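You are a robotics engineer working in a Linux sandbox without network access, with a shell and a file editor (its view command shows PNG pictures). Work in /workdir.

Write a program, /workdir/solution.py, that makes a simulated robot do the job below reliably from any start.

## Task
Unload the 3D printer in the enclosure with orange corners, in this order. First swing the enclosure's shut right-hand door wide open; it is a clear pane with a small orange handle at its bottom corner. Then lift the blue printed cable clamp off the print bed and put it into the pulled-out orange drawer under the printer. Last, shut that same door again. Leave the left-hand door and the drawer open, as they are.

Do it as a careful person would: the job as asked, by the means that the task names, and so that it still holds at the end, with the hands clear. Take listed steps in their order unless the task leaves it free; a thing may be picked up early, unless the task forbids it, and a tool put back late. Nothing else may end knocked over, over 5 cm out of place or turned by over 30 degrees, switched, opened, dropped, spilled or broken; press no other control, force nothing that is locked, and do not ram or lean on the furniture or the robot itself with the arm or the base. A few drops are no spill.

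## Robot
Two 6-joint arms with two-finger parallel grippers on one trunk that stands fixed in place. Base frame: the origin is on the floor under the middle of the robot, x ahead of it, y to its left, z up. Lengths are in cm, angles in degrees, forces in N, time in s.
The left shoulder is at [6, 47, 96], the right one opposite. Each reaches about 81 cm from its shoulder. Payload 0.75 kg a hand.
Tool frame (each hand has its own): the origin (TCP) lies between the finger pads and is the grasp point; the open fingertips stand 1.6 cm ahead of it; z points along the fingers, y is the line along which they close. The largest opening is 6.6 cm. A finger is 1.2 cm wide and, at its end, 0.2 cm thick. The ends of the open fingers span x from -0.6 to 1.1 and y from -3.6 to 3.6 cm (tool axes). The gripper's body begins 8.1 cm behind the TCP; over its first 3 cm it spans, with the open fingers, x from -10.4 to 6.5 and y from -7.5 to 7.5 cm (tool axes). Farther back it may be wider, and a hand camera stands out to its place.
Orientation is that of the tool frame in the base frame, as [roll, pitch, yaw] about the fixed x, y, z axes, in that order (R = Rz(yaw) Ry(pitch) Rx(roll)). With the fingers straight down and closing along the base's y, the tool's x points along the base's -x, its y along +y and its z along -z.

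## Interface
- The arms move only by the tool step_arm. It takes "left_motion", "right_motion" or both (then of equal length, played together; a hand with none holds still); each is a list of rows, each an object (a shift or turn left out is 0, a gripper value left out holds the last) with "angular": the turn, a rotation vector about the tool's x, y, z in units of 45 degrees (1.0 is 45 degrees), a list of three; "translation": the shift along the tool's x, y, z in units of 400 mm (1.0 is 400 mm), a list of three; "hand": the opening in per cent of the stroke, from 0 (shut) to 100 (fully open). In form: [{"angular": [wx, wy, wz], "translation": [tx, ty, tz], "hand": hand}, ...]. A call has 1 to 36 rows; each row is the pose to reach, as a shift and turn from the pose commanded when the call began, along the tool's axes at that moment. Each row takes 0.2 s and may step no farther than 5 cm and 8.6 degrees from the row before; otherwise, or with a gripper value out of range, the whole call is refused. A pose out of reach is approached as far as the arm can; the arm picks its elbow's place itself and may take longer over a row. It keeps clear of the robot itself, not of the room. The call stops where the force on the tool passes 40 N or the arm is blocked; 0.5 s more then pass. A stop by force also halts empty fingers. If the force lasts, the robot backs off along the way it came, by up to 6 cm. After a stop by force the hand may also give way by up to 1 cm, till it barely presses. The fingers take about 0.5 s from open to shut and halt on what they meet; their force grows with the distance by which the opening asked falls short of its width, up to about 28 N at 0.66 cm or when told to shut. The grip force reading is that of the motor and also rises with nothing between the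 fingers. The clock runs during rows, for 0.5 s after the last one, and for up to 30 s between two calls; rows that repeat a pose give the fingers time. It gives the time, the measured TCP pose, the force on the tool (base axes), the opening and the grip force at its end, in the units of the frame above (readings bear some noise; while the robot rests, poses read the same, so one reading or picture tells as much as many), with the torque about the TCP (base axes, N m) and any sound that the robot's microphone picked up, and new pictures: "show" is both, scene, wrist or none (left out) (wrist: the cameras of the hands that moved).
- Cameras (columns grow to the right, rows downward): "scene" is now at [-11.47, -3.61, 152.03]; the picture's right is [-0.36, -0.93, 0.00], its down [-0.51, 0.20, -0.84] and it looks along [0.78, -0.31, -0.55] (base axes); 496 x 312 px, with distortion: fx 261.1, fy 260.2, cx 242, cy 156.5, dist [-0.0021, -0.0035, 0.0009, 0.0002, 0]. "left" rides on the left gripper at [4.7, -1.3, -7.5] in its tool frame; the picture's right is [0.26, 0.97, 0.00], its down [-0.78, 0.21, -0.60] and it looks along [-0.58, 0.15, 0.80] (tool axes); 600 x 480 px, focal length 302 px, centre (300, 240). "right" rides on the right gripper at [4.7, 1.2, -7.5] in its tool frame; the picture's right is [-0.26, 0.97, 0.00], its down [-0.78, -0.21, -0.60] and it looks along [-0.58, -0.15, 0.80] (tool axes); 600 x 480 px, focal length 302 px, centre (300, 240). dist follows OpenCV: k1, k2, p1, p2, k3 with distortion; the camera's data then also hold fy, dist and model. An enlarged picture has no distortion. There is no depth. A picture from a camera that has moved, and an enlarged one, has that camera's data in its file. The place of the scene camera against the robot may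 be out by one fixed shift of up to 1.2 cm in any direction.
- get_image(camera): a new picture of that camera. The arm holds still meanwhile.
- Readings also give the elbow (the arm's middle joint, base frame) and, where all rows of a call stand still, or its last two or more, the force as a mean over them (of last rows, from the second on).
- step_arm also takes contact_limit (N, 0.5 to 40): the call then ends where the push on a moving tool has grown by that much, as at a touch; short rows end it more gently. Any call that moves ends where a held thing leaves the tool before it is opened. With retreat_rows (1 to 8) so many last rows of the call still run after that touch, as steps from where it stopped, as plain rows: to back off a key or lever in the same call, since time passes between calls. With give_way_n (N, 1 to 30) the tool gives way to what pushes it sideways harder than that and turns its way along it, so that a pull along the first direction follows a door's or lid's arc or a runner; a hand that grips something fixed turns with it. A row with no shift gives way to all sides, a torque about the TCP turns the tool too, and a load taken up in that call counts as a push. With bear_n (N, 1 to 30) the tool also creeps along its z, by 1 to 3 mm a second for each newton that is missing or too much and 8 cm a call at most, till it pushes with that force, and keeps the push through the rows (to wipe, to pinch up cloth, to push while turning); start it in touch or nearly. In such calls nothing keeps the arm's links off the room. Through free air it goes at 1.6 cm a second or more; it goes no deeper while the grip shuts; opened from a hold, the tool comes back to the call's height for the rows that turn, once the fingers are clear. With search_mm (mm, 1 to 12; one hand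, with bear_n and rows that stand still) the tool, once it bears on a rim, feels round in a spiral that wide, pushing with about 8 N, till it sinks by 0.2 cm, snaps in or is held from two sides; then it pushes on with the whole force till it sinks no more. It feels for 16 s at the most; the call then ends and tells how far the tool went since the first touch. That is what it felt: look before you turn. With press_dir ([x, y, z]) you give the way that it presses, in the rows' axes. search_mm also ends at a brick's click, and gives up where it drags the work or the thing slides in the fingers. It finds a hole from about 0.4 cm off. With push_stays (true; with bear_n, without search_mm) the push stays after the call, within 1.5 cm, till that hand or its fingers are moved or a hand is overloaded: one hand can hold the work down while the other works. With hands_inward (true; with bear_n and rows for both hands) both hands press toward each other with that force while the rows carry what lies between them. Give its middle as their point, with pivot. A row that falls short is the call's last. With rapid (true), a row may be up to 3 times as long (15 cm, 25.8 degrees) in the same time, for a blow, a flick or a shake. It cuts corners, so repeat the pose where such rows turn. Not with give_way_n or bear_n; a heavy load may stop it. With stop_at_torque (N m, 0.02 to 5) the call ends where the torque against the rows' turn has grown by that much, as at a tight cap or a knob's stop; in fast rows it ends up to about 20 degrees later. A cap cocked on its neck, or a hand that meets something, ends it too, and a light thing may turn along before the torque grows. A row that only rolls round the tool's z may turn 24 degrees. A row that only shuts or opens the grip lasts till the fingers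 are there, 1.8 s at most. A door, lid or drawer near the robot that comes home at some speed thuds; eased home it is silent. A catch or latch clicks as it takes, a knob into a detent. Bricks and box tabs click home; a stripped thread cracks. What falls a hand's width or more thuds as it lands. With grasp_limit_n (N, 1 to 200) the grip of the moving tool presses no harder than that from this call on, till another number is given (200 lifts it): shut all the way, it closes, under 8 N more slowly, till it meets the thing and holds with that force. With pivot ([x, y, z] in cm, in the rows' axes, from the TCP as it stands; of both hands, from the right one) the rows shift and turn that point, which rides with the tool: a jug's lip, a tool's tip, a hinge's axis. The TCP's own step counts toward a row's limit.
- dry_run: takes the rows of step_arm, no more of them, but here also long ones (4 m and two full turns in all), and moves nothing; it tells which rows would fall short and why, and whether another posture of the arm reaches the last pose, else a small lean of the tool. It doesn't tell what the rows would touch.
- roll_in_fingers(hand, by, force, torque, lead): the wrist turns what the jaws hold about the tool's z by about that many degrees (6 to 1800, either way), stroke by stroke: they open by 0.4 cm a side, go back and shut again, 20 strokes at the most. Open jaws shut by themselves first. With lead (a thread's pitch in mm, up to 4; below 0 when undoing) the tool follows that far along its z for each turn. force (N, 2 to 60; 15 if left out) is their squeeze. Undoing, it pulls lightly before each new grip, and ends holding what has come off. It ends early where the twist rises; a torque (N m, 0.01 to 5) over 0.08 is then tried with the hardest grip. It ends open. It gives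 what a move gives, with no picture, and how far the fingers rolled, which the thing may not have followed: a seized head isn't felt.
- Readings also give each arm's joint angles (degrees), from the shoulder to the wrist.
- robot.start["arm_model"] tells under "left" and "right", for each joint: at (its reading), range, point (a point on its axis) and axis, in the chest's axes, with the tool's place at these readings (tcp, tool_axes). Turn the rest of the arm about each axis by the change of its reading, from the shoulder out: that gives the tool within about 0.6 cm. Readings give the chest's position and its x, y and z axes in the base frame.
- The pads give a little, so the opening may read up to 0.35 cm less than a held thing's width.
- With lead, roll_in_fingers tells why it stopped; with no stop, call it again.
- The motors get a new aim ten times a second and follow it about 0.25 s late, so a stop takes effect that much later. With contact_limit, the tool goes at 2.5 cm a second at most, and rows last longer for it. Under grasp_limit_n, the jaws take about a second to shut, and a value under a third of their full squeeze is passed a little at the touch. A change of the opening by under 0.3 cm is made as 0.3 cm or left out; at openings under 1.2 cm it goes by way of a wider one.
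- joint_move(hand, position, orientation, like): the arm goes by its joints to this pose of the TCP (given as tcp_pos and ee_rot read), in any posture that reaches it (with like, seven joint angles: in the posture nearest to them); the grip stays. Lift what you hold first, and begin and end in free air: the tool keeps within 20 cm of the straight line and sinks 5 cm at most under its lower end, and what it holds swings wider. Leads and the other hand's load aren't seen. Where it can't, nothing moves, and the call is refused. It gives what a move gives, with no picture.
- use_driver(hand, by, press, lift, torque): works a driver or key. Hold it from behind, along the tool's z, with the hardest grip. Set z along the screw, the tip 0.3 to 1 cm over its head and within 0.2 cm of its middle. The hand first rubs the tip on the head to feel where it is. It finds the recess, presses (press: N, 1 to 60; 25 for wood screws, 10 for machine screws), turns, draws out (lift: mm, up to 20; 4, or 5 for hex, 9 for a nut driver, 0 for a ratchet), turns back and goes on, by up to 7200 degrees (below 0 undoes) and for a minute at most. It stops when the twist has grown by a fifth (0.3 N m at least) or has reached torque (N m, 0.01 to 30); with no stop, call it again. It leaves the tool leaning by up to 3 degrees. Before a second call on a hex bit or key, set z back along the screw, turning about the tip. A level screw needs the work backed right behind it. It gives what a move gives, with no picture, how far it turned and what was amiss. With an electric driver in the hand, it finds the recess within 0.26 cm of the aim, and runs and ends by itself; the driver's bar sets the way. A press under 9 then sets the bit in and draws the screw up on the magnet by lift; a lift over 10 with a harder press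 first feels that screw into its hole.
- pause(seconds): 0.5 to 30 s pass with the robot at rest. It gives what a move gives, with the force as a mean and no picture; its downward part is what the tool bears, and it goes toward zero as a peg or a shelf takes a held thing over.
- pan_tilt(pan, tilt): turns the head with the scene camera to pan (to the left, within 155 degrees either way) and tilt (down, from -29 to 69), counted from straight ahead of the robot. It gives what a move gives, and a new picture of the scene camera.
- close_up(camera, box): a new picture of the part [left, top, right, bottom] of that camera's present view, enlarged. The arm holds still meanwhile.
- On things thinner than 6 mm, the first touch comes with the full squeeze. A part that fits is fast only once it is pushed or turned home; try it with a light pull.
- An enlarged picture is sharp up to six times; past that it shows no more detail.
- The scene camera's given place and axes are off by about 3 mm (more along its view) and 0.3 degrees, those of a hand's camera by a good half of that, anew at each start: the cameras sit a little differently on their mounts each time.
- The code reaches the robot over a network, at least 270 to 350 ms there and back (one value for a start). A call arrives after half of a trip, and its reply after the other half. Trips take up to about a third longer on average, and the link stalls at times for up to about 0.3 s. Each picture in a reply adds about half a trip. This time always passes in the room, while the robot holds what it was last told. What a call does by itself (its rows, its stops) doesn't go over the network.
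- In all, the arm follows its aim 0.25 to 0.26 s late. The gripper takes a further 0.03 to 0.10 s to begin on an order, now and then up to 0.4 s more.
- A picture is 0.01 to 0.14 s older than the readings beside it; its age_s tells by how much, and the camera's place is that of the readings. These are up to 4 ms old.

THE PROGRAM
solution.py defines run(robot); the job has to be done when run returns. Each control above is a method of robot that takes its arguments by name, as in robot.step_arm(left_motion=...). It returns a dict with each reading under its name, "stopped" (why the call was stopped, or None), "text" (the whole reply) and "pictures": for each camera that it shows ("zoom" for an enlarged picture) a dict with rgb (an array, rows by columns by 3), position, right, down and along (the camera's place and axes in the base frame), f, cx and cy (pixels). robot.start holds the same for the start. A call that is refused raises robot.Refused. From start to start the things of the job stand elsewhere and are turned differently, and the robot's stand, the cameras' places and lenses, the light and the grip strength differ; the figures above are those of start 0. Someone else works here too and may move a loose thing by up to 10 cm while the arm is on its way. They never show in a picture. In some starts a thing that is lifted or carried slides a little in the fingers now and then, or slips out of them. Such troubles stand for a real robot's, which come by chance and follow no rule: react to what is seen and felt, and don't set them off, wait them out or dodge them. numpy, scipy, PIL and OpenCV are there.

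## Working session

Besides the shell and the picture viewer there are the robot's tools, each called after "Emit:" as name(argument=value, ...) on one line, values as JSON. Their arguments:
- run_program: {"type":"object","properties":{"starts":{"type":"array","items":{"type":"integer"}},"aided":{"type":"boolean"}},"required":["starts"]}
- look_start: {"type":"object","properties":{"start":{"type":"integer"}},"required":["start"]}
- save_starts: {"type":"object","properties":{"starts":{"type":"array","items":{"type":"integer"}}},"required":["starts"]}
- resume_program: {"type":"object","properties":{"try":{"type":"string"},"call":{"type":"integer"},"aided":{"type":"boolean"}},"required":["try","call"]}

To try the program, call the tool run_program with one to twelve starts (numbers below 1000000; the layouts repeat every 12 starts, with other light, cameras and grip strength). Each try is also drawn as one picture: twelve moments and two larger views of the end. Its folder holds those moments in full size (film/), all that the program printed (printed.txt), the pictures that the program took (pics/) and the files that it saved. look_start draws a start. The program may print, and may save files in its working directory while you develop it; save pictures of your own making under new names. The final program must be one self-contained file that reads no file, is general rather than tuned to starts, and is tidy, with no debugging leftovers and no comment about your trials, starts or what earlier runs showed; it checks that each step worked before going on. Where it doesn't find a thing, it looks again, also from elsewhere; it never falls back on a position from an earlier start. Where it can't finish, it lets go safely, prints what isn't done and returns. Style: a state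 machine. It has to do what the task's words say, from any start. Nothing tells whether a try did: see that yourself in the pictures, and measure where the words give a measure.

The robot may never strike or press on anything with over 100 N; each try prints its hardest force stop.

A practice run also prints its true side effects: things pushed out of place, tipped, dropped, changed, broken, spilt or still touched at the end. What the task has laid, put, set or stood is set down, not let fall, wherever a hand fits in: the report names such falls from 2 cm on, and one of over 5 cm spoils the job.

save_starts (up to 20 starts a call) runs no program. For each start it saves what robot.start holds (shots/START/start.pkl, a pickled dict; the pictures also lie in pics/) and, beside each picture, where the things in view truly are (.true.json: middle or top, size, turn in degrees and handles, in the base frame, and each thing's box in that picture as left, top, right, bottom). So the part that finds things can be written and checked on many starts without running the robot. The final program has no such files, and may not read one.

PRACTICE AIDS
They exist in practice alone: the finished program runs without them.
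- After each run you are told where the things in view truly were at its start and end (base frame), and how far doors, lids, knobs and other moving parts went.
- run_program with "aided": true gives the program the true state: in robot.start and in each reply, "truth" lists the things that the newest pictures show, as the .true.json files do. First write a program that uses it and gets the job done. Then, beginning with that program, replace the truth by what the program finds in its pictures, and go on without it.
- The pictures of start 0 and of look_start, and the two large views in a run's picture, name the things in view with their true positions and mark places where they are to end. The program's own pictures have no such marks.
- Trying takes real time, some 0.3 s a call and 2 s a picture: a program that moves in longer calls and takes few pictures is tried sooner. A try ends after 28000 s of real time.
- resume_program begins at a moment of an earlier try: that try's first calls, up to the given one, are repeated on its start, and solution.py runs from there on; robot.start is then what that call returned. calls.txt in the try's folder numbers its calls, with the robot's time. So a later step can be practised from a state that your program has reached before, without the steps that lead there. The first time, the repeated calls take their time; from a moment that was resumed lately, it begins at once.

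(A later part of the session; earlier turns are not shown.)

```bash
cd /workdir/dev; cat p2.py
```

```text
# -------------------------------------------------------------------------------------- seeing

PLAIN, ORANGE, TEAL, BLUE, HIDDEN = range(5)


class Solid:
    """A convex part of a model, with the colour it shows."""

    def __init__(self, points, colour):
        self.points, self.colour = np.array(points, float), colour
        hull = ConvexHull(self.points)
        self.facets = hull.equations
        self.planes = np.unique(np.round(hull.equations, 5), axis=0)
        self.edges = np.array([(corner[k - 1], corner[k - 2], i, j)
                               for i, corner in enumerate(hull.simplices)
                               for k, j in enumerate(hull.neighbors[i]) if i < j])

    def moved(self, rot, shift):
        other = copy.copy(self)
        other.points = self.points @ rot.T + shift
        other.facets, other.planes = (
            np.c_[p[:, :3] @ rot.T, p[:, 3] - p[:, :3] @ rot.T @ shift]
            for p in (self.facets, self.planes))
        return other

    def rim(self, eye):
        """The ends of the edges that make its silhouette from the eye."""
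        front = self.facets[:, :3] @ eye + self.facets[:, 3] > 0
        return self.points[self.edges[front[self.edges[:, 2]] != front[self.edges[:, 3]], :2]]

    def depth(self, eye, rays):
        slope = rays @ self.planes[:, :3].T
        slope[np.abs(slope) < 1e-9] = 1e-9
        t = -(self.planes[:, :3] @ eye + self.planes[:, 3]) / slope
        enter, leave = np.where(slope < 0, t, 0).max(1), np.where(slope > 0, t, 1e9).min(1)
        return np.where(enter < leave, enter, np.inf)


def block(colour, *box):
    return Solid(corners(*box), colour)


def moved(solids, rot=np.eye(3), shift=np.zeros(3)):
    return [solid.moved(rot, shift) for solid in solids]


def knob(colour, foot, radius, height):
    """A round control on the printer's sloping panel."""
    ring = turn(2, np.arange(0, 360, 30)) @ vec(radius, 0, 0)
    return Solid(np.r_[ring, ring + vec(0, 0, height)] @ turn(1, -45).T + foot, colour)


def drawer_solids(front, y0, y1):
    lip = [(x, y, z) for x, inset in ((front, 0), (front - 2, 1.25))
           for y in (y0 + inset, y1 - inset) for z in (-10.1, -10.0)]
    return [block(ORANGE, front, front + 22, y0, y1, -10.05, -5.58), Solid(lip, ORANGE)]


LANDMARKS = [
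    Solid([(s + lift, y, s - 0.23) for s in (1.78, 5.48) for y in (6.92, 12.88)
           for lift in (0, 0.02)], TEAL),                       # the printer's name plate
    knob(TEAL, vec(3.7, 28.0, 3.5), 1.03, 1.22),                # dial
    knob(ORANGE, vec(2.81, 15.8, 2.69), 0.77, 0.3),             # stop key
    *drawer_solids(0.25, 21.9, 38.34),                          # shut drawer
    block(ORANGE, 0.54, 5.6, -5.4, 0.0, -7.42, -4.88),          # corner pieces
    block(ORANGE, 0.54, 5.6, 44.2, 49.6, -7.42, -4.88),
    block(ORANGE, 0.54, 5.6, -5.4, 0.0, 0.0, 1.65),
    block(PLAIN, 0.49, 55.6, -5.4, 49.6, -4.88, -0.02),         # table top
    block(PLAIN, 0.7, 5.5, -5.3, -0.1, -40.0, 43.0),            # posts
    block(PLAIN, 0.7, 5.5, 44.3, 49.5, -40.0, -5.0),
    block(PLAIN, 4.8, 29.0, 6.9, 32.0, 6.3, BED_Z)]             # print bed
DRAWER = drawer_solids(0.0, 4.0, 20.58)                         # with its front at x = 0
DOOR = [
    block(ORANGE, -0.47, 0.24, 18.59, 21.79, 0.39, 1.76),       # the handle's block and tab
    Solid([(x, y, z) for x, y in ((-0.47, 18.96), (-0.47, 21.73), (-2.87, 20.54), (-2.87, 21.73))
           for z in (0.43, 1.05)], ORANGE),
    block(ORANGE, -0.54, 0.24, -0.41, 5.02, 0.34, 2.32)]        # lower hinge
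LEFT_DOOR = [Solid(solid.points * vec(1, -1, 1), solid.colour) for solid in DOOR]
CLAMP = [  # along x, standing on z = 0: its waist, its two ends and their four posts
    block(BLUE, -1.8, 1.8, -0.87, 0.87, 0.0, 1.1),
    *(Solid([(end * x, side * y, z) for x, y in ((1.6, 1.2), (3.25, 1.2), (3.47, 0.55))
             for side in (-1, 1) for z in (0.0, 1.1)], BLUE) for end in (-1, 1)),
    *(block(BLUE, x - 0.76, x + 0.76, y - 0.29, y + 0.29, 0.0, 1.83)
      for x in (-2.5, 2.5) for y in (-0.86, 0.86))]
FINGERS = [Solid([(x, side * y, z) for z, xs, ys in ((1.75, (-0.7, 1.2), (-0.15, 0.5)),
                                                     (-7.0, (-2.2, 2.3), (-0.15, 5.0)))
                  for x in xs for y in ys], HIDDEN) for side in (-1, 1)]


def door_at(angle):
    return moved(DOOR, turn(2, angle))


def left_door_at(angle):
    return moved(LEFT_DOOR, turn(2, -angle), LEFT_HINGE)


def drawer_at(front):
    return moved(DRAWER, shift=vec(front, 0, 0))


def clamp_at(pose):
    """The clamp at this x, y, height of its foot and direction of its length."""
    return moved(CLAMP, turn(2, pose[3]), pose[:3])


class View:
    """A picture with its camera's pose, and what in it hides the scene."""

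    def __init__(self, picture):
        self.focal = vec(picture["f"], picture.get("fy", picture["f"]))
        self.centre = vec(picture["cx"], picture["cy"])
        self.eye = np.array(picture["position"], float)
        axes = np.c_[picture["right"], picture["down"], picture["along"]]
        self.axes = Rotation.from_matrix(axes).as_matrix()
        self.covers = []
        self.rgb = np.ascontiguousarray(picture["rgb"])
        self.size = vec(*self.rgb.shape[1::-1])
        if picture.get("dist") is not None:
            lens = np.diag([*self.focal, 1.0])
            lens[:2, 2] = self.centre
            self.rgb = cv2.undistort(self.rgb, lens, np.array(picture["dist"], float))
        r, g, b = cv2.GaussianBlur(self.rgb.astype(np.float32), (0, 0), 0.8).transpose(2, 0, 1)
        self.tint = np.array([0 * r, r - 1.3 * g - 0.2 * b, (g + b) / 2 - 1.25 * r, b - g / 2 - r])
        brightness = np.maximum(np.maximum(r, g), b) + 20
        self.mask = np.clip((self.tint / brightness - 0.1) / 0.15, 0, 1)

    def moved(self, rot, shift):
        other = copy.copy(self)
        other.eye, other.axes = rot @ self.eye + shift, rot @ self.axes
        other.covers = moved(self.covers, rot, shift)
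        return other

    def project(self, points):
        local = (points - self.eye) @ self.axes
        return local[..., :2] / np.maximum(local[..., 2:], 1e-3) * self.focal + self.centre

    def inside(self, pixels, border=3):
        return ((pixels > border) & (pixels < self.size - 1 - border)).all(-1)

    def rays(self, pixels):
        return np.c_[(pixels - self.centre) / self.focal, np.ones(len(pixels))] @ self.axes.T

    def on_level(self, pixels, z):
        rays = self.rays(pixels)
        return self.eye + rays * (z - self.eye[2]) / rays[:, 2:]

    def cast(self, solids, pixels):
        """Which solid each pixel shows (len(solids) for none), its colour and its depth."""
        rays = self.rays(pixels)
        depth = np.array([s.depth(self.eye, rays) for s in solids] + [np.full(len(rays), 1e6)])
        which = depth.argmin(0)
        return which, np.array([s.colour for s in solids] + [PLAIN])[which], depth.min(0)

    @staticmethod
    def sample(layers, colours, pixels):
        layer = np.broadcast_to(colours, pixels.shape[:-1])
        return map_coordinates(layers, [layer, pixels[..., 1], pixels[..., 0]], order=1)


def outline(view, solids, scenery=(), spacing=6):
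    """Points on the visible colour boundaries that the solids should show.

    Gives the points, their pixels, the outward normals and the colours inside and outside.
    """
    owner, points, along = [np.zeros(0, int)], [np.zeros((0, 3))], [np.zeros((0, 3))]
    for k, solid in enumerate(solids):
        for ends in solid.rim(view.eye):
            count = int(min(80, np.linalg.norm(np.diff(view.project(ends), axis=0)) / spacing)) + 1
            points.append(ends[0] + np.outer((np.arange(count) + 0.5) / count, ends[1] - ends[0]))
            along.append(np.tile(ends[1] - ends[0], (count, 1)))
            owner.append(np.full(count, k))
    owner, points, along = (np.concatenate(a) for a in (owner, points, along))
    keep = ((points - view.eye) @ view.axes[:, 2] > 2) & view.inside(view.project(points))
    owner, points, along = owner[keep], points[keep], along[keep]
    pixels = view.project(points)
    normals = (view.project(points + 1e-4 * along) - pixels)[:, ::-1] * vec(1, -1)
    middles = np.array([solid.points.mean(0) for solid in solids])[owner]
    inward = view.project(points + 1e-3 * (middles - points)) - pixels
    normals *= (-np.sign((inward * normals).sum(1))
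                / (np.linalg.norm(normals, axis=1) + 1e-12))[:, None]
    everything = [*solids, *scenery, *view.covers]
    (_, deep, _), (shown, inner, _), (_, outer, _), (_, far, _) = (
        view.cast(everything, pixels + offset * normals) for offset in (-2.5, -0.3, 0.3, 2.5))
    keep = (shown == owner) & (deep == inner) & (far == outer) & (outer != inner)
    keep &= outer != HIDDEN
    return points[keep], pixels[keep], normals[keep], inner[keep], outer[keep]


def contrast(view, layers, boundary, offsets):
    """How much more of the inner colour than of the outer shows along the boundary's normals."""
    _, pixels, normals, inner, outer = boundary
    probes = pixels[:, None] + normals[:, None] * offsets[:, None]
    return view.sample(layers, inner[:, None], probes) - view.sample(layers, outer[:, None], probes)


def nearest_edges(view, boundary, reach):
    """How far along each normal the picture has its edge, and whether it has one."""
    offsets = np.arange(-reach - 3, reach + 3.1, 0.5)
    tint, mask = (contrast(view, layers, boundary, offsets) for layers in (view.tint, view.mask))
    drop, offsets = tint[:, 4:-8] - tint[:, 8:-4], offsets[6:-6]
    score = np.where(mask[:, :-12] - mask[:, 12:] > 0.5, np.maximum(drop, 0), 0)
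    score = score * np.exp(-0.5 * (offsets / reach) ** 2)
    peak = score.max(1)
    near = np.abs(offsets - offsets[score.argmax(1)][:, None]) <= 1.5
    weight = score * near * (score > 0.6 * peak[:, None])
    return weight @ offsets / (weight.sum(1) + 1e-9), peak > 3


def agreement(view, solids, scenery=(), slack=3.0):
    """How many of the solids' boundary points the picture bears out, and how many there are."""
    boundary = outline(view, solids, scenery, spacing=3)
    sides = contrast(view, view.mask, boundary, vec(-slack, slack))
    return (sides[:, 0] - sides[:, 1]).sum(), len(sides)


def picture_shift(view, solids, reach=80, cell=4):
    """The shift in pixels that best lays the solids' colours on the picture's."""
    width, height = (view.size // cell).astype(int)
    pad = reach // cell
    rows, columns = grid(range(-pad, height + pad), range(-pad, width + pad))
    pixels = (np.c_[columns, rows] + 0.5) * cell - 0.5
    expected, covered = (view.cast(some, pixels)[1].reshape(height + 2 * pad, -1)
                         for some in (solids, view.covers))
    score = 0
    for colour in {solid.colour for solid in solids} - {PLAIN}:
        pattern = (expected == colour).astype(np.float32)
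        pattern -= cv2.GaussianBlur(pattern, (0, 0), 5)
        seen = cv2.resize(view.mask[colour, :height * cell, :width * cell], (width, height),
                          interpolation=cv2.INTER_AREA) * (covered[pad:-pad, pad:-pad] != HIDDEN)
        score = score + cv2.matchTemplate(pattern, seen.astype(np.float32), cv2.TM_CCORR)
    row, column = np.unravel_index(score.argmax(), score.shape)
    return (pad - vec(column, row)) * cell


class Fit:
    """The small motion about a pivot that lays a model's outline on a picture.

    spread gives the expected size of the motion: three shifts, then three turns.
    """

    def __init__(self, view, solids, pivot, spread, scenery=(), search=True):
        self.pivot, self.motion = pivot, np.zeros(6)
        prior = np.diag(1 / np.array(spread, float) ** 2)
        self.information, self.support, self.share = prior, 0, 0.0
        points = outline(view, solids, scenery)[0]
        if len(points) < 10:
            return
        if search:
            slopes = self.slopes(view, points)[1].reshape(-1, 6)
            shift, weight = np.tile(picture_shift(view, solids), len(points)), 0.04 / len(points)
            self.motion = np.linalg.solve(weight * slopes.T @ slopes + prior,
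                                          weight * slopes.T @ shift)
        for reach in (20, 20, 14, 14, 9, 9, 6, 4, 3)[0 if search else 2:]:
            rot, shift = self.transform()
            boundary = outline(view, moved(solids, rot, shift), scenery)
            offsets, found = nearest_edges(view, boundary, reach)
            points, pixels, normals = (a[found] for a in boundary[:3])
            points, edges = (points - shift) @ rot, pixels + normals * offsets[found, None]
            scale = max(reach / 4, 1.0)
            for _ in range(4):
                pixels, slopes = self.slopes(view, points)
                miss = ((edges - pixels) * normals).sum(1)
                slopes = np.einsum("ij,ijk->ik", normals, slopes)
                weight = 1 / (1 + (miss / scale) ** 2) ** 2 / (8 * scale ** 2)
                self.information = slopes.T * weight @ slopes + prior
                self.motion = self.motion + np.linalg.solve(
                    self.information, slopes.T @ (weight * miss) - prior @ self.motion)
        self.support = int((np.abs(miss) < 1.5).sum())
        self.share = self.support / max(len(found), 1)

    def transform(self, motion=None):
        motion = self.motion if motion is None else motion
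        rot = from_rotvec(motion[3:])
        return rot, self.pivot - rot @ self.pivot + motion[:3]

    def inverse(self):
        rot, shift = self.transform()
        return rot.T, -rot.T @ shift

    def slopes(self, view, points):
        def pixels(motion):
            rot, shift = self.transform(motion)
            return view.project(points @ rot.T + shift)
        now = pixels(self.motion)
        return now, np.stack([(pixels(self.motion + 1e-3 * d) - now) / 1e-3 for d in np.eye(6)], -1)


def search_enclosure(view):
    """The enclosure's rough x, y, z and yaw in the base frame, from a whole scene picture."""
    marks = [  # colour, weight, box
        (TEAL, 2.0, (2.3, 2.3, 7.5, 12.3, 2.1, 2.1)), (TEAL, 1.0, (3.2, 3.2, 28, 28, 4.0, 4.0)),
        (ORANGE, 1.0, (-1.5, -0.3, 20, 21.3, 1.0, 1.0)), (ORANGE, 1.0, (0, 0, -4, 4, 1.0, 1.0)),
        (ORANGE, 1.5, (0.2, 0.2, 23, 37, -9, -6.5)), (ORANGE, 1.5, (-6, -3, 5, 19.5, -6, -6)),
        (ORANGE, 1.0, (0.5, 0.5, -4.5, -1, -6.5, -6)), (ORANGE, -2.0, (0.5, 0.5, 0, 16, -4, -2)),
        (ORANGE, -1.5, (0.5, 0.5, 24, 40, -4, -1)), (ORANGE, -1.0, (-9, -6, 24, 36, -9, -9))]
    layers = np.array([cv2.GaussianBlur(layer, (0, 0), 1.2) for layer in view.mask])
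    x, y = grid(np.arange(25, 85, 0.8), np.arange(-70, 45, 0.8))
    places, best = np.c_[x, y, np.full(len(x), TABLE_HEIGHT)], (-np.inf, None)
    for yaw in range(-30, 31, 3):
        score = 0
        for colour, weight, box in marks:
            points = np.unique(np.r_[corners(*box), [corners(*box).mean(0)]], axis=0)
            pixels = view.project(places[:, None] + points @ turn(2, yaw).T)
            score = score + weight * view.sample(layers, colour, pixels).mean(1)
        if score.max() > best[0]:
            best = score.max(), vec(*places[score.argmax()], yaw)
    return best[1]


def best_setting(view, model, settings, scenery, slack=4.0):
    """The setting of a moving part that the picture bears out best, or None if it bears out none."""
    scores = np.array([agreement(view, model(value), scenery, slack) for value in settings])
    top = scores[:, 0].argmax()
    if scores[top, 0] < max(8, 0.4 * scores[top, 1]):
        return None
    near = slice(max(top - 2, 0), top + 3)
    weight = np.maximum(scores[near, 0] - 0.8 * scores[top, 0], 0)
    return float(weight @ settings[near] / weight.sum())


def refine_door(view, angle, scenery):
    """The door's angle, from a picture and an estimate that is good to a few degrees."""
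    fit = Fit(view, door_at(angle), np.zeros(3), (0.05, 0.05, 0.1, 0.02, 0.02, 3), scenery, False)
    return angle + fit.motion[5] if fit.support >= 15 and fit.share > 0.5 else angle


def clamp_sightings(view, room):
    """Where the picture shows blue things of the clamp's size: their feet, the largest first."""
    blue = cv2.morphologyEx((view.mask[BLUE] > 0.5).astype(np.uint8), cv2.MORPH_CLOSE,
                            np.ones((5, 5)))
    _, _, stats, middles = cv2.connectedComponentsWithStats(blue)
    supports = [(BED_Z, 3.5, 30, 6, 33), (DRAWER_FLOOR_Z, room.drawer_front, 3, *DRAWER_Y),
                (0.0, 0, 45, -2, 46)]
    found = []
    for area, middle in zip(stats[1:, cv2.CC_STAT_AREA], middles[1:]):
        for level, x0, x1, y0, y1 in supports:
            x, y, z = point = view.on_level(middle[None], level + 0.9)[0]
            depth = (point - view.eye) @ view.axes[:, 2]
            size = area * depth ** 2 / view.focal.prod()
            if depth > 0 and x0 < x < x1 and y0 < y < y1:
                if 2 < size < 30:
                    found.append((size, x, y, level))
                break
    return [vec(*foot) for _, *foot in sorted(found, reverse=True)]


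def clamp_overlap(view, pose):
    """How well the clamp at this pose covers the blue round it in the picture, from 0 to 1."""
    drawn, covered = np.zeros((2, *view.mask.shape[1:]), np.uint8)
    for layer, solids in ((drawn, clamp_at(pose)), (covered, view.covers)):
        for solid in solids:
            pixels = np.clip(view.project(solid.points), -3000, 3000)
            cv2.fillConvexPoly(layer, cv2.convexHull(np.round(pixels).astype(np.int32)), 1)
    reach = int(np.sqrt(drawn.sum()) / 4) * 2 + 1
    counted = cv2.dilate(drawn, np.ones((reach, reach))) * (1 - covered)
    blue = view.mask[BLUE] * counted
    return (blue * drawn).sum() / (np.maximum(blue, drawn * counted).sum() + 50)


def clamp_pose(view, foot):
    """The pose of the clamp that the picture shows at about this place."""
    pose = max((vec(*foot, yaw) for yaw in range(0, 180, 10)), key=lambda p: clamp_overlap(view, p))
    return refine_clamp(view, pose, (0.7, 0.7, 0.05, 0.1, 0.1, 8))


def refine_clamp(view, pose, spread):
    motion = Fit(view, clamp_at(pose), pose[:3], spread, search=False).motion
    return pose + motion[[0, 1, 2, 5]]


def drawer_contents(view, front):
    """Balls round what lies in the drawer: dark, round things that rest on their thickest part."""
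    rows, columns = grid(range(int(view.size[1])), range(int(view.size[0])))
    pixels = np.c_[columns, rows]
    x, y, _ = view.on_level(pixels, -5.6).T
    inside = (x > front + 0.5) & (y > DRAWER_Y[0] + 0.5) & (y < DRAWER_Y[1] - 0.5)
    inside &= view.on_level(pixels, -4.9)[:, 0] < 0.2
    dark = inside.reshape(view.mask.shape[1:]) & (view.mask[ORANGE] < 0.3)
    thickness = cv2.distanceTransform(dark.astype(np.uint8), cv2.DIST_L2, 5)
    scale = np.linalg.norm(view.eye - vec(front / 2, 12, DRAWER_FLOOR_Z)) / view.focal.mean()
    things, balls = cv2.connectedComponents(dark.astype(np.uint8))[1], []
    heights = {}
    while thickness.max() * scale > 0.15 and len(balls) < 40:
        row, column = np.unravel_index(thickness.argmax(), thickness.shape)
        radius = thickness[row, column] * scale
        level = DRAWER_FLOOR_Z + heights.setdefault(things[row, column], radius)
        balls.append([*view.on_level(vec(column, row)[None], level)[0], radius])
        cv2.circle(thickness, (int(column), int(row)), int((0.8 * radius + 0.3) / scale), 0, -1)
    return np.array(balls).reshape(-1, 4)
```

```bash
cd /workdir/dev; cat p3.py p4.py
```

```text
# ------------------------------------------------------------------------------------ planning

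class Setback(Exception):
    """A step has not worked."""


def travel(a, b):
    """Roughly how far the hand moves between two postures."""
    return np.linalg.norm((b - a) * JOINT_LEVERS, axis=-1)


def densify(path, step=1.0):
    """The same joint path, with a posture at least every so many cm of travel."""
    pieces = [np.linspace(a, b, int(travel(a, b) / step) + 2)[1:] for a, b in zip(path, path[1:])]
    return np.concatenate([[path[0]], *pieces])


class Router:
    """Finds a joint path through free air by growing a random tree from each end."""

    def __init__(self, arm, start, goal, opening, margin):
        self.arm, self.opening, self.margin = arm, opening, margin
        self.ends = np.array([start, goal])
        self.end_gaps = arm.clearance(self.ends, opening)
        self.random = np.random.default_rng(0)

    def free_part(self, a, b):
        """The postures from a toward b up to the first tight one, and whether b is reached."""
        q = densify([a, b], 1.5)
        near_ends = self.end_gaps - 0.2 + 0.12 * travel(q[:, None], self.ends)
        free = self.arm.clearance(q, self.opening) >= np.minimum(self.margin, near_ends.min(1))
        return (q, True) if free.all() else (q[:free.argmin()], False)

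    def grow(self, tree, target):
        nearest = travel(np.array([branch[-1] for branch in tree]), target).argmin()
        part, whole = self.free_part(tree[nearest][-1], target)
        for posture in [*part[5:-1:5], *part[-1:]] if whole or len(part) > 1 else []:
            tree.append([*tree[nearest], posture])
        return whole

    def search(self, rounds=400):
        if self.free_part(*self.ends)[1]:
            return list(self.ends)
        trees = [[[end]] for end in self.ends]
        for count in range(rounds):
            spread = vec(30, 40, 40, 40, 40, 40) * min(0.3 + count / 100, 1.5)
            target = self.random.uniform(np.maximum(self.ends.min(0) - spread, self.arm.low),
                                         np.minimum(self.ends.max(0) + spread, self.arm.high))
            grown, other = trees[count % 2], trees[1 - count % 2]
            self.grow(grown, target)
            if self.grow(other, grown[-1][-1]):
                return self.shorten(trees[0][-1] + trees[1][-1][-2::-1])
        return None

    def shorten(self, path):
        for _ in range(60):
            steps = np.sort(self.random.uniform(0, len(path) - 1, 2))
            i, j = steps.astype(int)
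            a, b = (path[k] + (path[k + 1] - path[k]) * (s - k) for k, s in zip((i, j), steps))
            if i < j and self.free_part(a, b)[1]:
                path = [*path[:i + 1], a, b, *path[j + 1:]]
        return path


def route(arm, start, goal, opening):
    """A joint path between two postures that keeps as well clear of things as it can."""
    for margin in (3.2, 2.2, 1.4):
        path = Router(arm, start, goal, opening, margin).search()
        if path is not None:
            return path
    raise Setback("there is no free way for the arm")


def smoothness(q):
    """A penalty for paths (along the first axis) on which a joint has to whirl."""
    jump = np.abs(np.diff(q, axis=0)).max((0, -1))
    return np.nan_to_num(np.maximum(jump - 15, 0) / 10, nan=np.inf)


class Hold:
    """A way of working the door.

    Its settings are the hand's slant to the door, its dip, its roll and its height.
    """

    def __init__(self, point, facing, contact, opening, retreat, slants, dips, rolls, heights):
        self.point, self.facing, self.contact = point, facing, contact
        self.opening, self.retreat = opening, retreat
        first, last, *rest = grid(slants, slants, dips, rolls, heights)
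        self.choices = np.array([[first, *rest], [last, *rest]]).transpose(2, 0, 1)

    def pose(self, angle, setting, away=0.0):
        """The tool's pose with the door at this angle; away is 1 where it stands off."""
        slant, dip, roll, height = np.moveaxis(setting, -1, 0)
        rot, door = aim(angle + self.facing + slant, dip, roll), turn(2, angle)
        point = self.point + np.multiply.outer(height, vec(0, 0, 1))
        point = point + np.multiply.outer(away, self.retreat)
        return apply(door, point) - apply(rot, self.contact), rot

    def angle(self, tcp, rot):
        """The door's angle when the tool works it from this pose."""
        x, y, _ = tcp + rot @ self.contact
        return np.degrees(np.arctan2(-x, y) - np.arctan2(-self.point[0], self.point[1]))


PINCH = Hold(vec(-2.0, 20.9, 0), 0, vec(0.25, 0, 0.7), 3.2, vec(-4.5, 0, 1.0),
             range(-30, 31, 10), (14, 18, 22), (-90, 90), (0.74,))
CAGE = Hold(vec(0, 20.4, 0), -90, vec(0, 0, 0), FULL_OPENING, vec(0, 6.0, 0),
            range(-45, 46, 9), (5, 15, 27, 40), (0, 180), (6, 10, 15))
PUSH = Hold(vec(-0.1, 19.0, 0), 0, vec(0.25, 0, FINGERTIP), 0.0, vec(-4.0, 0, 0),
            range(-45, 46, 15), (15, 27, 40), (-90, 0, 90), (4, 8))


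class Swing:
    """The best settings of a hold for turning the door from one angle to another."""

    def __init__(self, arm, hold, start, end):
        self.arm, self.hold, self.start, self.end = arm, hold, start, end
        count = int(abs(end - start) / 10) + 2
        share = np.r_[0, np.linspace(0, 1, count), 1][:, None]
        away = np.r_[1, np.zeros(count), 1][:, None]
        angles = start + (end - start) * share
        first, last = hold.choices.transpose(1, 0, 2)
        q = arm.solve(*hold.pose(angles, first + (last - first) * share[..., None], away))
        scores = -smoothness(q) - 0.008 * (np.abs(first[:, 0]) + np.abs(last[:, 0]))
        if hold is PINCH:
            scores -= 0.02 * np.abs(last - first)[:, 0]
        usable = np.isfinite(scores)
        gaps = arm.clearance(q[:, usable], hold.opening, angles, working=True).min(0)
        bend = q[:, usable, 4].min(0)
        scores[usable] += np.minimum(gaps, 2.5) + np.minimum(bend - 30, 0) / 20
        self.score, self.settings = scores.max(), hold.choices[scores.argmax()]

    def pose(self, angle, away=0.0):
        share = np.clip((angle - self.start) / (self.end - self.start), 0, 1)
        first, last = self.settings
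        return self.hold.pose(angle, first + np.multiply.outer(share, last - first), away)


def best_swing(arms, hold, start, end):
    swing = max((Swing(arm, hold, start, end) for arm in arms), key=lambda choice: choice.score)
    if swing.score < -1.5:
        raise Setback("no arm can follow the door")
    return swing


CLAMP_BALLS = np.array([(x, 0, 0.9, 1.3) for x in (-2.3, -0.8, 0.8, 2.3)])
CLAMP_HALF_LENGTH = 3.47
GRASP_POINT = vec(-2.2, 0, 0)   # the clamp is taken by the ribbed end that is nearer to the hand
RELEASE_OPENING = 3.8
UP = vec(0, 0, 1)


def clamp_balls(pose):
    """Balls round the clamp at each of these poses."""
    centres = pose[..., None, :3] + CLAMP_BALLS[:, :3] @ turn(2, -pose[..., 3])
    return np.concatenate([centres, 0 * centres[..., :1] + CLAMP_BALLS[:, 3:]], -1)


def clamp_hold(pose, skew, dip):
    """The tool's pose with its fingertips beside the clamp's end, just off what it stands on."""
    rot = aim(pose[..., 3] + skew, dip)
    tcp = pose[..., :3] + apply(turn(2, pose[..., 3]), GRASP_POINT) - apply(rot, vec(0.3, 0, 0.8))
    tcp -= 0.7 * np.sin(np.radians(skew))[..., None] * rot[..., 1]
    tcp[..., 2] = pose[..., 2] + 0.25 - FINGERTIP * rot[..., 2, 2] + 1.1 * np.abs(rot[..., 2, 0])
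    return tcp, rot


def stretch_penalty(q):
    return np.nan_to_num(np.maximum(40 - q[..., 2], 0) / 25 + np.maximum(30 - q[..., 4], 0) / 20)


class Grasp:
    """An arm's best way to take the clamp. Askew, the closing fingers turn it into line."""

    def __init__(self, arm, clamp):
        flip, skew, dip = grid((0, 180), range(-48, 49, 4), range(20, 81, 4))
        tcp, rot = clamp_hold(clamp + np.outer(flip, vec(0, 0, 0, 1)), skew, dip)
        q = arm.solve(np.array([tcp, self.above(tcp, rot)]), rot)
        gaps = arm.clearance(q, 5.5, working=True).min(0)
        scores = (np.minimum(gaps, 1.8) - np.abs(skew) / 35 - np.abs(dip - 56) / 40
                  - stretch_penalty(q[0]))
        scores[gaps < 0.3] = -np.inf
        best = scores.argmax()
        self.arm, self.score, self.gap = arm, scores[best], gaps[best]
        self.flip, self.skew, self.dip = flip[best], skew[best], dip[best]
        self.opening = min(5.0 + abs(self.skew) / 15, FULL_OPENING)

    @staticmethod
    def above(tcp, rot):
        return tcp - 2.5 * rot[..., 2] + 3.0 * UP

    def pose(self, clamp, away=0.0):
        """The tool's pose with the clamp at this pose; away is 1 where it stands off."""
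        tcp, rot = clamp_hold(clamp + vec(0, 0, 0, self.flip), self.skew, self.dip)
        return tcp + away * (self.above(tcp, rot) - tcp), rot

    def load(self):
        """Balls round the clamp once it is held, in the tool's frame."""
        tcp, rot = clamp_hold(np.zeros(4), 0.0, self.dip)
        return np.c_[(CLAMP_BALLS[:, :3] - tcp) @ rot, CLAMP_BALLS[:, 3]]


class Placement:
    """The best free spot in the drawer for the clamp, which was taken with the hand at this dip.

    Where the hand has to be steeper there, the clamp's free end lands first and it tips level.
    """

    def __init__(self, arm, held_dip):
        room = arm.room
        x, y, yaw = grid(np.arange(room.drawer_front + 2, -1.5, 0.75),
                         np.arange(DRAWER_Y[0] + 2, DRAWER_Y[1] - 1.9, 0.75), range(-120, 121, 8))
        spots = np.c_[x, y, 0 * x + DRAWER_FLOOR_Z, yaw]
        centres = clamp_balls(spots)[..., :3]
        tall = room.drawer_contents[room.drawer_contents[:, 3] > 0.6]
        gap = np.minimum(box_distance(centres, room.drawer_walls()), ball_distance(centres, tall))
        gap = np.minimum(gap, 0.5 - centres[..., 0]).min(1) - 1.3
        unevenness = 0.3 * np.clip(room.drawer_front + 4 - centres[..., 0].min(1), 0, 1)
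        for ball in room.drawer_contents:
            overlap = np.clip(2.0 - ball_distance(centres, ball[None]).min(1), 0, 1)
            unevenness = np.maximum(unevenness, overlap * (ball[2] + ball[3] - DRAWER_FLOOR_Z))
        merit = 1.5 * np.minimum(gap, 1.2) - unevenness
        spot, dip = grid(np.flatnonzero(gap > 0.3), range(28, 81, 4))
        spots, merit = spots[spot.astype(int)], merit[spot.astype(int)]
        self.spot, self.dip, self.tilt = spots, dip, np.maximum(dip - held_dip, 0)
        way = [self.pose(0), self.pose(0, 3), self.pose(0, 6.5), self.pose(1), self.pose(1, 6.5)]
        q = np.array([arm.solve(*pose) for pose in way])
        scores = merit - np.abs(dip - held_dip) / 30 - stretch_penalty(q).max(0)
        scores[np.isnan(q).any((0, 2))] = -np.inf
        gaps = np.full(len(scores), np.inf)
        for postures in q:
            alive = np.isfinite(scores) & (gaps > 0.3)
            gaps[alive] = np.minimum(
                gaps[alive], arm.clearance(postures[alive], RELEASE_OPENING, working=True))
        scores = np.where(gaps > 0.3, scores + 1.5 * np.minimum(gaps, 1.5), -np.inf)
        if not np.isfinite(scores).any():
            raise Setback("the hand cannot get to a free spot in the drawer")
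        best = scores.argmax()
        self.gap, self.score = gaps[best], scores[best]
        self.spot, self.dip, self.tilt = spots[best], dip[best], self.tilt[best]

    def pose(self, tilted, lift=0.0):
        """The tool's pose with the clamp at this share of its tilt, about its free end."""
        tcp, rot = clamp_hold(self.spot, 0 * self.dip, self.dip)
        lever = GRASP_POINT + vec(-CLAMP_HALF_LENGTH, 0, 0.9)
        swing = turn(1, tilted * self.tilt) @ lever - lever
        return tcp + apply(turn(2, self.spot[..., 3]), swing) + lift * UP, rot


def viewpoints(arm, target, height):
    """Postures in front of the enclosure that show a point to the hand's camera, the best first."""
    x, y, heading, dip = grid((-14, -11, -8), range(8, 36, 4), range(-60, 61, 10), (30, 45, 60, 75))
    tcp, rot = np.c_[x, y, 0 * x + height], aim(heading, dip)
    q = arm.solve(tcp, rot)
    line = apply(rot.transpose(0, 2, 1), target - tcp) - CAMERA_BALL[:3] * vec(1, 0, 1)
    astray = np.degrees(np.arccos(line @ vec(-0.34, 0, 0.94) / np.linalg.norm(line, axis=1)))
    gaps = arm.clearance(q, FULL_OPENING)
    scores = np.minimum(gaps, 3.5) - astray / 20 - np.abs(heading) / 60 - np.abs(q[:, 3]) / 90
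    return [q[k] for k in np.argsort(-np.nan_to_num(scores, nan=-np.inf))[:24:8] if gaps[k] > 1.5]


def folded_posture(arm):
    """A posture that is out of the way of the door, of the other arm and of the head's view."""
    waist, shoulder, roll = grid(range(-60, 61, 10), (-55, -45, -35), (-90, -45, 0, 45, 90))
    q = np.c_[waist, shoulder, 70 - shoulder, 0 * roll, 0 * roll + 100, roll]
    gaps = np.min([arm.clearance(q, FULL_OPENING, door) for door in range(0, 131, 10)], axis=0)
    return q[(np.minimum(gaps, 3.5) - 0.01 * np.abs(waist) - 0.002 * np.abs(roll)
              - 0.005 * np.abs(shoulder + 45)).argmax()]


# -------------------------------------------------------------------------------------- moving

STIFFNESS = vec(1.7, 2.4, 3.0, 0.85, 0.85, 0.85)    # N m for a degree that a joint is held back
FRICTION_LEADS = np.array([(-0.15, -0.5, -0.65, -0.3, -0.3, -0.3),     # going down
                           (0.15, 0.5, 0.3, 0.3, 0.3, 0.3)])           # going up


class Stopped(Setback):
    """A move was ended by the robot."""


class Arm(ArmModel):
    """A real arm: it allows for its joints' friction and for the error of their readings."""

    def __init__(self, robot, hand, room):
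        model = robot.start["arm_model"][hand]
        super().__init__(room, np.add(robot.start["chest position"], model["point"][1]),
                         np.delete(model["range"], 2, axis=0))
        self.robot, self.hand = robot, hand
        self.offsets = np.zeros(6)      # true joint angles less their readings
        self.mount = np.zeros(6)        # shift and turn of the hand's camera on its mount
        self.sightings = []
        self.rising = np.ones(6, int)   # which way each joint last turned
        self.sag = 1.7                  # the shoulder's extra lead for lifting the stretched arm
        self.trim = np.zeros(3)         # what the commands need on top of the joints' leads
        self.opening = FULL_OPENING
        self.clicks = 0                 # how many have been heard during its moves
        self.note(robot.start)
        self.command = forward(self.reading)

    def note(self, reply):
        self.reply = reply
        self.clicks += "click" in reply["text"]
        self.width = reply[f"{self.hand}_grip_width"]
        self.force = np.array(reply[f"{self.hand}_wrist_force"])
        rot = Rotation.from_euler("xyz", reply[f"{self.hand}_ee_rot"], degrees=True).as_matrix()
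        self.reading = inverse(np.array(reply[f"{self.hand}_tcp_pos"]) - self.shoulder, rot)

    @property
    def q(self):
        return self.reading + self.offsets

    @staticmethod
    def stretch(q):
        elbow, wrist, _ = links(q)
        return max((elbow + 1.2 * wrist) @ turn(2, q[0])[:, 0] / 80, 0)

    def lead(self, q, push):
        """How far the joints' commands have to be ahead: for their friction, or for a push."""
        leads = FRICTION_LEADS.copy()
        leads[0, 1] -= self.sag * self.stretch(q)
        if push is None:
            return leads[self.rising, range(6)]
        levers = (self.pose(q + 0.01 * np.eye(6))[0] - self.pose(q)[0]) / np.radians(0.01) / 100
        return leads.mean(0) + levers @ push / STIFFNESS

    def send(self, poses):
        """Play commanded poses as rows."""
        rows = [self.command]
        for tcp, rot in poses:
            start, axes = rows[-1]
            twist = rotvec(axes.T @ rot)
            parts = int(max(np.linalg.norm(tcp - start) / 4.5, np.linalg.norm(twist) / 7.5)) + 1
            rows += [(start + share * (tcp - start), axes @ from_rotvec(share * twist))
                     for share in np.linspace(0, 1, parts + 1)[1:]]
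        for first in range(1, len(rows), 36):
            part, (origin, axes) = rows[first:first + 36], self.command
            motion = [{"translation": ((tcp - origin) @ axes / 40).tolist(),
                       "angular": (rotvec(axes.T @ rot) / 45).tolist(),
                       "hand": 100 * self.opening / FULL_OPENING} for tcp, rot in part]
            self.note(self.robot.step_arm(**{f"{self.hand}_motion": motion}))
            if self.reply["stopped"]:
                self.command, self.trim = forward(self.reading), np.zeros(3)
                raise Stopped(f"the {self.hand} arm {self.reply['stopped']}")
            self.command = part[-1]

    def drive(self, path, pace, touching=False, push=None):
        """Go along a joint path, by pace cm a row (a number or a function of the postures)."""
        paces = np.broadcast_to(pace(path) if callable(pace) else pace, len(path))
        times = np.r_[0, np.cumsum(travel(path[:-1], path[1:]) / paces[1:] + 1e-9)]
        rows = np.linspace(0, times[-1], int(times[-1]) + 2)[1:]
        poses, extreme, was_rising = [], path[0], self.rising[1]
        for q in np.array([np.interp(rows, times, joint) for joint in path.T]).T:
            back = (extreme - q) * (2 * self.rising - 1)
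            reverses = back > 0.12 / JOINT_LEVERS
            extreme = np.where(reverses | (back < 0), q, extreme)
            self.rising = self.rising ^ reverses
            tcp, rot = forward(extreme - self.offsets + self.lead(q, push))
            poses.append((tcp + self.trim, rot))
        self.send(poses + poses[-1:])
        if not touching:
            self.learn(extreme, self.rising[1] != was_rising and travel(path[0], path[-1]) < 12)

    def learn(self, goal, shoulder_reversed):
        """Let the commands make up for what the arm has just missed its goal by."""
        miss = forward(goal - self.offsets)[0] - forward(self.reading)[0]
        if shoulder_reversed and self.stretch(goal) > 0.3:
            lever = np.cross(turn(2, goal[0])[:, 1], forward(goal)[0]) * np.radians(1)
            short = miss @ lever / (lever @ lever)
            change = short * (2 * self.rising[1] - 1) / self.stretch(goal)
            self.sag = np.clip(self.sag + 0.7 * change, 0.5, 3.0)
            miss = miss if self.rising[1] else miss - 0.7 * short * lever
        self.trim = np.clip(self.trim + miss, -1.2, 1.2)

    def follow(self, path, pace, touching=False, push=None):
        """Drive along a path. A stretched arm's friction alone can stop it; it then goes on."""
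        path = densify(path, 0.25)
        while True:
            try:
                return self.drive(path, pace, touching, push)
            except Stopped:
                done = travel(self.q, path).argmin()
                if touching or self.q[2] > 60 or done < 2:
                    raise
                path = np.array([self.q, *path[min(done + 1, len(path) - 1):]])

    def miss(self, goal):
        (p0, p1), (r0, r1) = forward([self.q, goal])
        return np.linalg.norm(p1 - p0) + 0.05 * np.linalg.norm(rotvec(r0.T @ r1))

    def reach(self, tcp, rot):
        q = self.solve(tcp, rot)
        if np.isnan(q).any():
            raise Setback(f"a pose is out of the {self.hand} arm's reach")
        return q

    def go(self, goal):
        """Go to a posture through free air, slowly where it is tight."""
        def pace(q):
            return np.clip(1.5 * self.clearance(q, self.opening), 1.5, 5.0)
        self.follow(route(self, self.q, goal, self.opening), pace)

    def glide(self, tcp, rot, pace=1.0, within=0.25, touching=False):
        """Take the tool straight to a pose nearby; in free air, make up for what it misses by."""
        start, axes = self.pose(self.q)
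        share = np.linspace(0, 1, 6)[1:, None]
        path = self.reach(start + share * (tcp - start),
                          axes @ from_rotvec(share * rotvec(axes.T @ rot)))
        self.follow([self.q, *path], pace, touching)
        for _ in range(3):
            if not touching and self.miss(path[-1]) > within:
                self.follow([self.q, path[-1]], 0.7)

    def grip(self, opening):
        if opening != self.opening:
            self.opening = opening
            self.send([self.command] * 3)

    def holds(self, widths):
        return self.opening == 0 and widths[0] < self.width < widths[1]

    def body(self):
        centres, radii = self.balls(self.q[None], FULL_OPENING)
        return np.c_[centres[0], radii]

    def look(self):
        self.picture = self.robot.get_image(camera=self.hand)["pictures"][self.hand]
        return self.view()

    def view(self):
        """The picture that the hand has just taken, placed where its camera is believed to be."""
        tcp, rot = forward(self.reading)
        view = View(self.picture).moved(rot.T, -rot.T @ (tcp + self.shoulder))
        self.camera = view.eye, view.axes
        view.eye, view.axes = self.mounted(self.mount)
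        view.covers = [finger.moved(np.eye(3), vec(0, side * self.width / 2, 0))
                       for finger, side in zip(FINGERS, (-1, 1))]
        return view.moved(*self.pose(self.q)[::-1])

    def mounted(self, mount):
        eye, axes = self.camera
        return eye + axes @ mount[:3], axes @ from_rotvec(mount[3:])


class Calibration:
    """Joint offsets, camera mounts and the enclosure's site, from what the hands have seen."""

    SITE_SPREAD = vec(0.8, 0.8, 0.5, 0.7)
    ARM_SPREAD = vec(0.5, 0.5, 0.5, 2.5, 2.5, 2.5, 0.17, 0.17, 0.3, 0.2, 0.2, 0.2)
    POSE_NOISE = vec(0.12, 0.12, 0.12, 0.25, 0.25, 0.25)

    def __init__(self, room, arms):
        self.room, self.arms, self.first_site = room, arms, room.site.copy()
        self.values = np.zeros(4 + 12 * len(arms))
        self.spread = np.r_[self.SITE_SPREAD, np.tile(self.ARM_SPREAD, len(arms))]

    def add(self, arm, view, fit):
        """Take in a fit of the landmarks, made about the TCP, to a hand's picture."""
        seen = view.moved(*fit.inverse())
        noise = np.linalg.inv(fit.information) + np.diag(self.POSE_NOISE ** 2)
        arm.sightings.append((arm.reading, seen.eye, seen.axes, fit.pivot,
                              np.linalg.inv(np.linalg.cholesky(noise))))
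        self.values = least_squares(self.misses, self.values, x_scale=self.spread).x
        self.misses(self.values)

    def misses(self, values):
        self.room.site = self.first_site + values[:4]
        misses = [values / self.spread]
        for arm, own in zip(self.arms, values[4:].reshape(-1, 12)):
            arm.offsets, arm.mount = own[:6], own[6:]
            if arm.sightings:
                readings, eyes, axes, pivots, weights = map(np.array, zip(*arm.sightings))
                tcp, rot = arm.pose(readings + arm.offsets)
                eye, view_axes = arm.mounted(arm.mount)
                error = rot @ view_axes @ axes.transpose(0, 2, 1)
                shift = tcp + rot @ eye + apply(error, pivots - eyes) - pivots
                miss = apply(weights, np.c_[shift, rotvec(error)])
                miss[-1] *= 2
                misses.append(miss.ravel())
        return np.concatenate(misses)


class Head:
    """The scene camera, with its own idea of where the enclosure stands."""

    def __init__(self, robot):
        self.robot = robot
        self.picture = robot.start["pictures"]["scene"]
        self.rot, self.shift = np.eye(3), np.zeros(3)

    def turn_to(self, pan, tilt):
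        self.picture = self.robot.pan_tilt(pan=float(pan), tilt=float(tilt))["pictures"]["scene"]

    def face(self, point):
        x, y, z = (point - self.shift) @ self.rot - self.picture["position"]
        self.turn_to(np.degrees(np.arctan2(y, x)), np.degrees(np.arctan2(-z, np.hypot(x, y))))

    def whole_view(self):
        return View(self.picture).moved(self.rot, self.shift)

    def close_view(self, points):
        view = self.whole_view()
        pixels = np.clip(view.project(points), 0, view.size - 1)
        box = [*np.floor(pixels.min(0)), *np.ceil(pixels.max(0))]
        reply = self.robot.close_up(camera="scene", box=[int(edge) for edge in box])
        return View(reply["pictures"]["zoom"]).moved(self.rot, self.shift)

    def find_enclosure(self, pan):
        """Whether the enclosure shows with the head at this pan (None: as it stands)."""
        if pan is not None:
            self.turn_to(pan, 35)
        site = search_enclosure(View(self.picture))
        self.rot = turn(2, -site[3])
        self.shift = -self.rot @ site[:3]
        return self.align(self.whole_view(), 40)

    def align(self, view, least_support):
        fit = Fit(view, LANDMARKS, vec(0, 20, 0), (1.5, 1.5, 1, 0.3, 0.3, 3), search=False)
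        if fit.support < least_support or fit.share < 0.45:
            return False
        rot, shift = fit.inverse()
        self.rot, self.shift = rot @ self.rot, rot @ self.shift + shift
        return True

    def site(self):
        middle = vec(0, 20, 0)
        yaw = -rotvec(self.rot)[2]
        return vec(*((middle - self.shift) @ self.rot - turn(2, yaw) @ middle), yaw)
```

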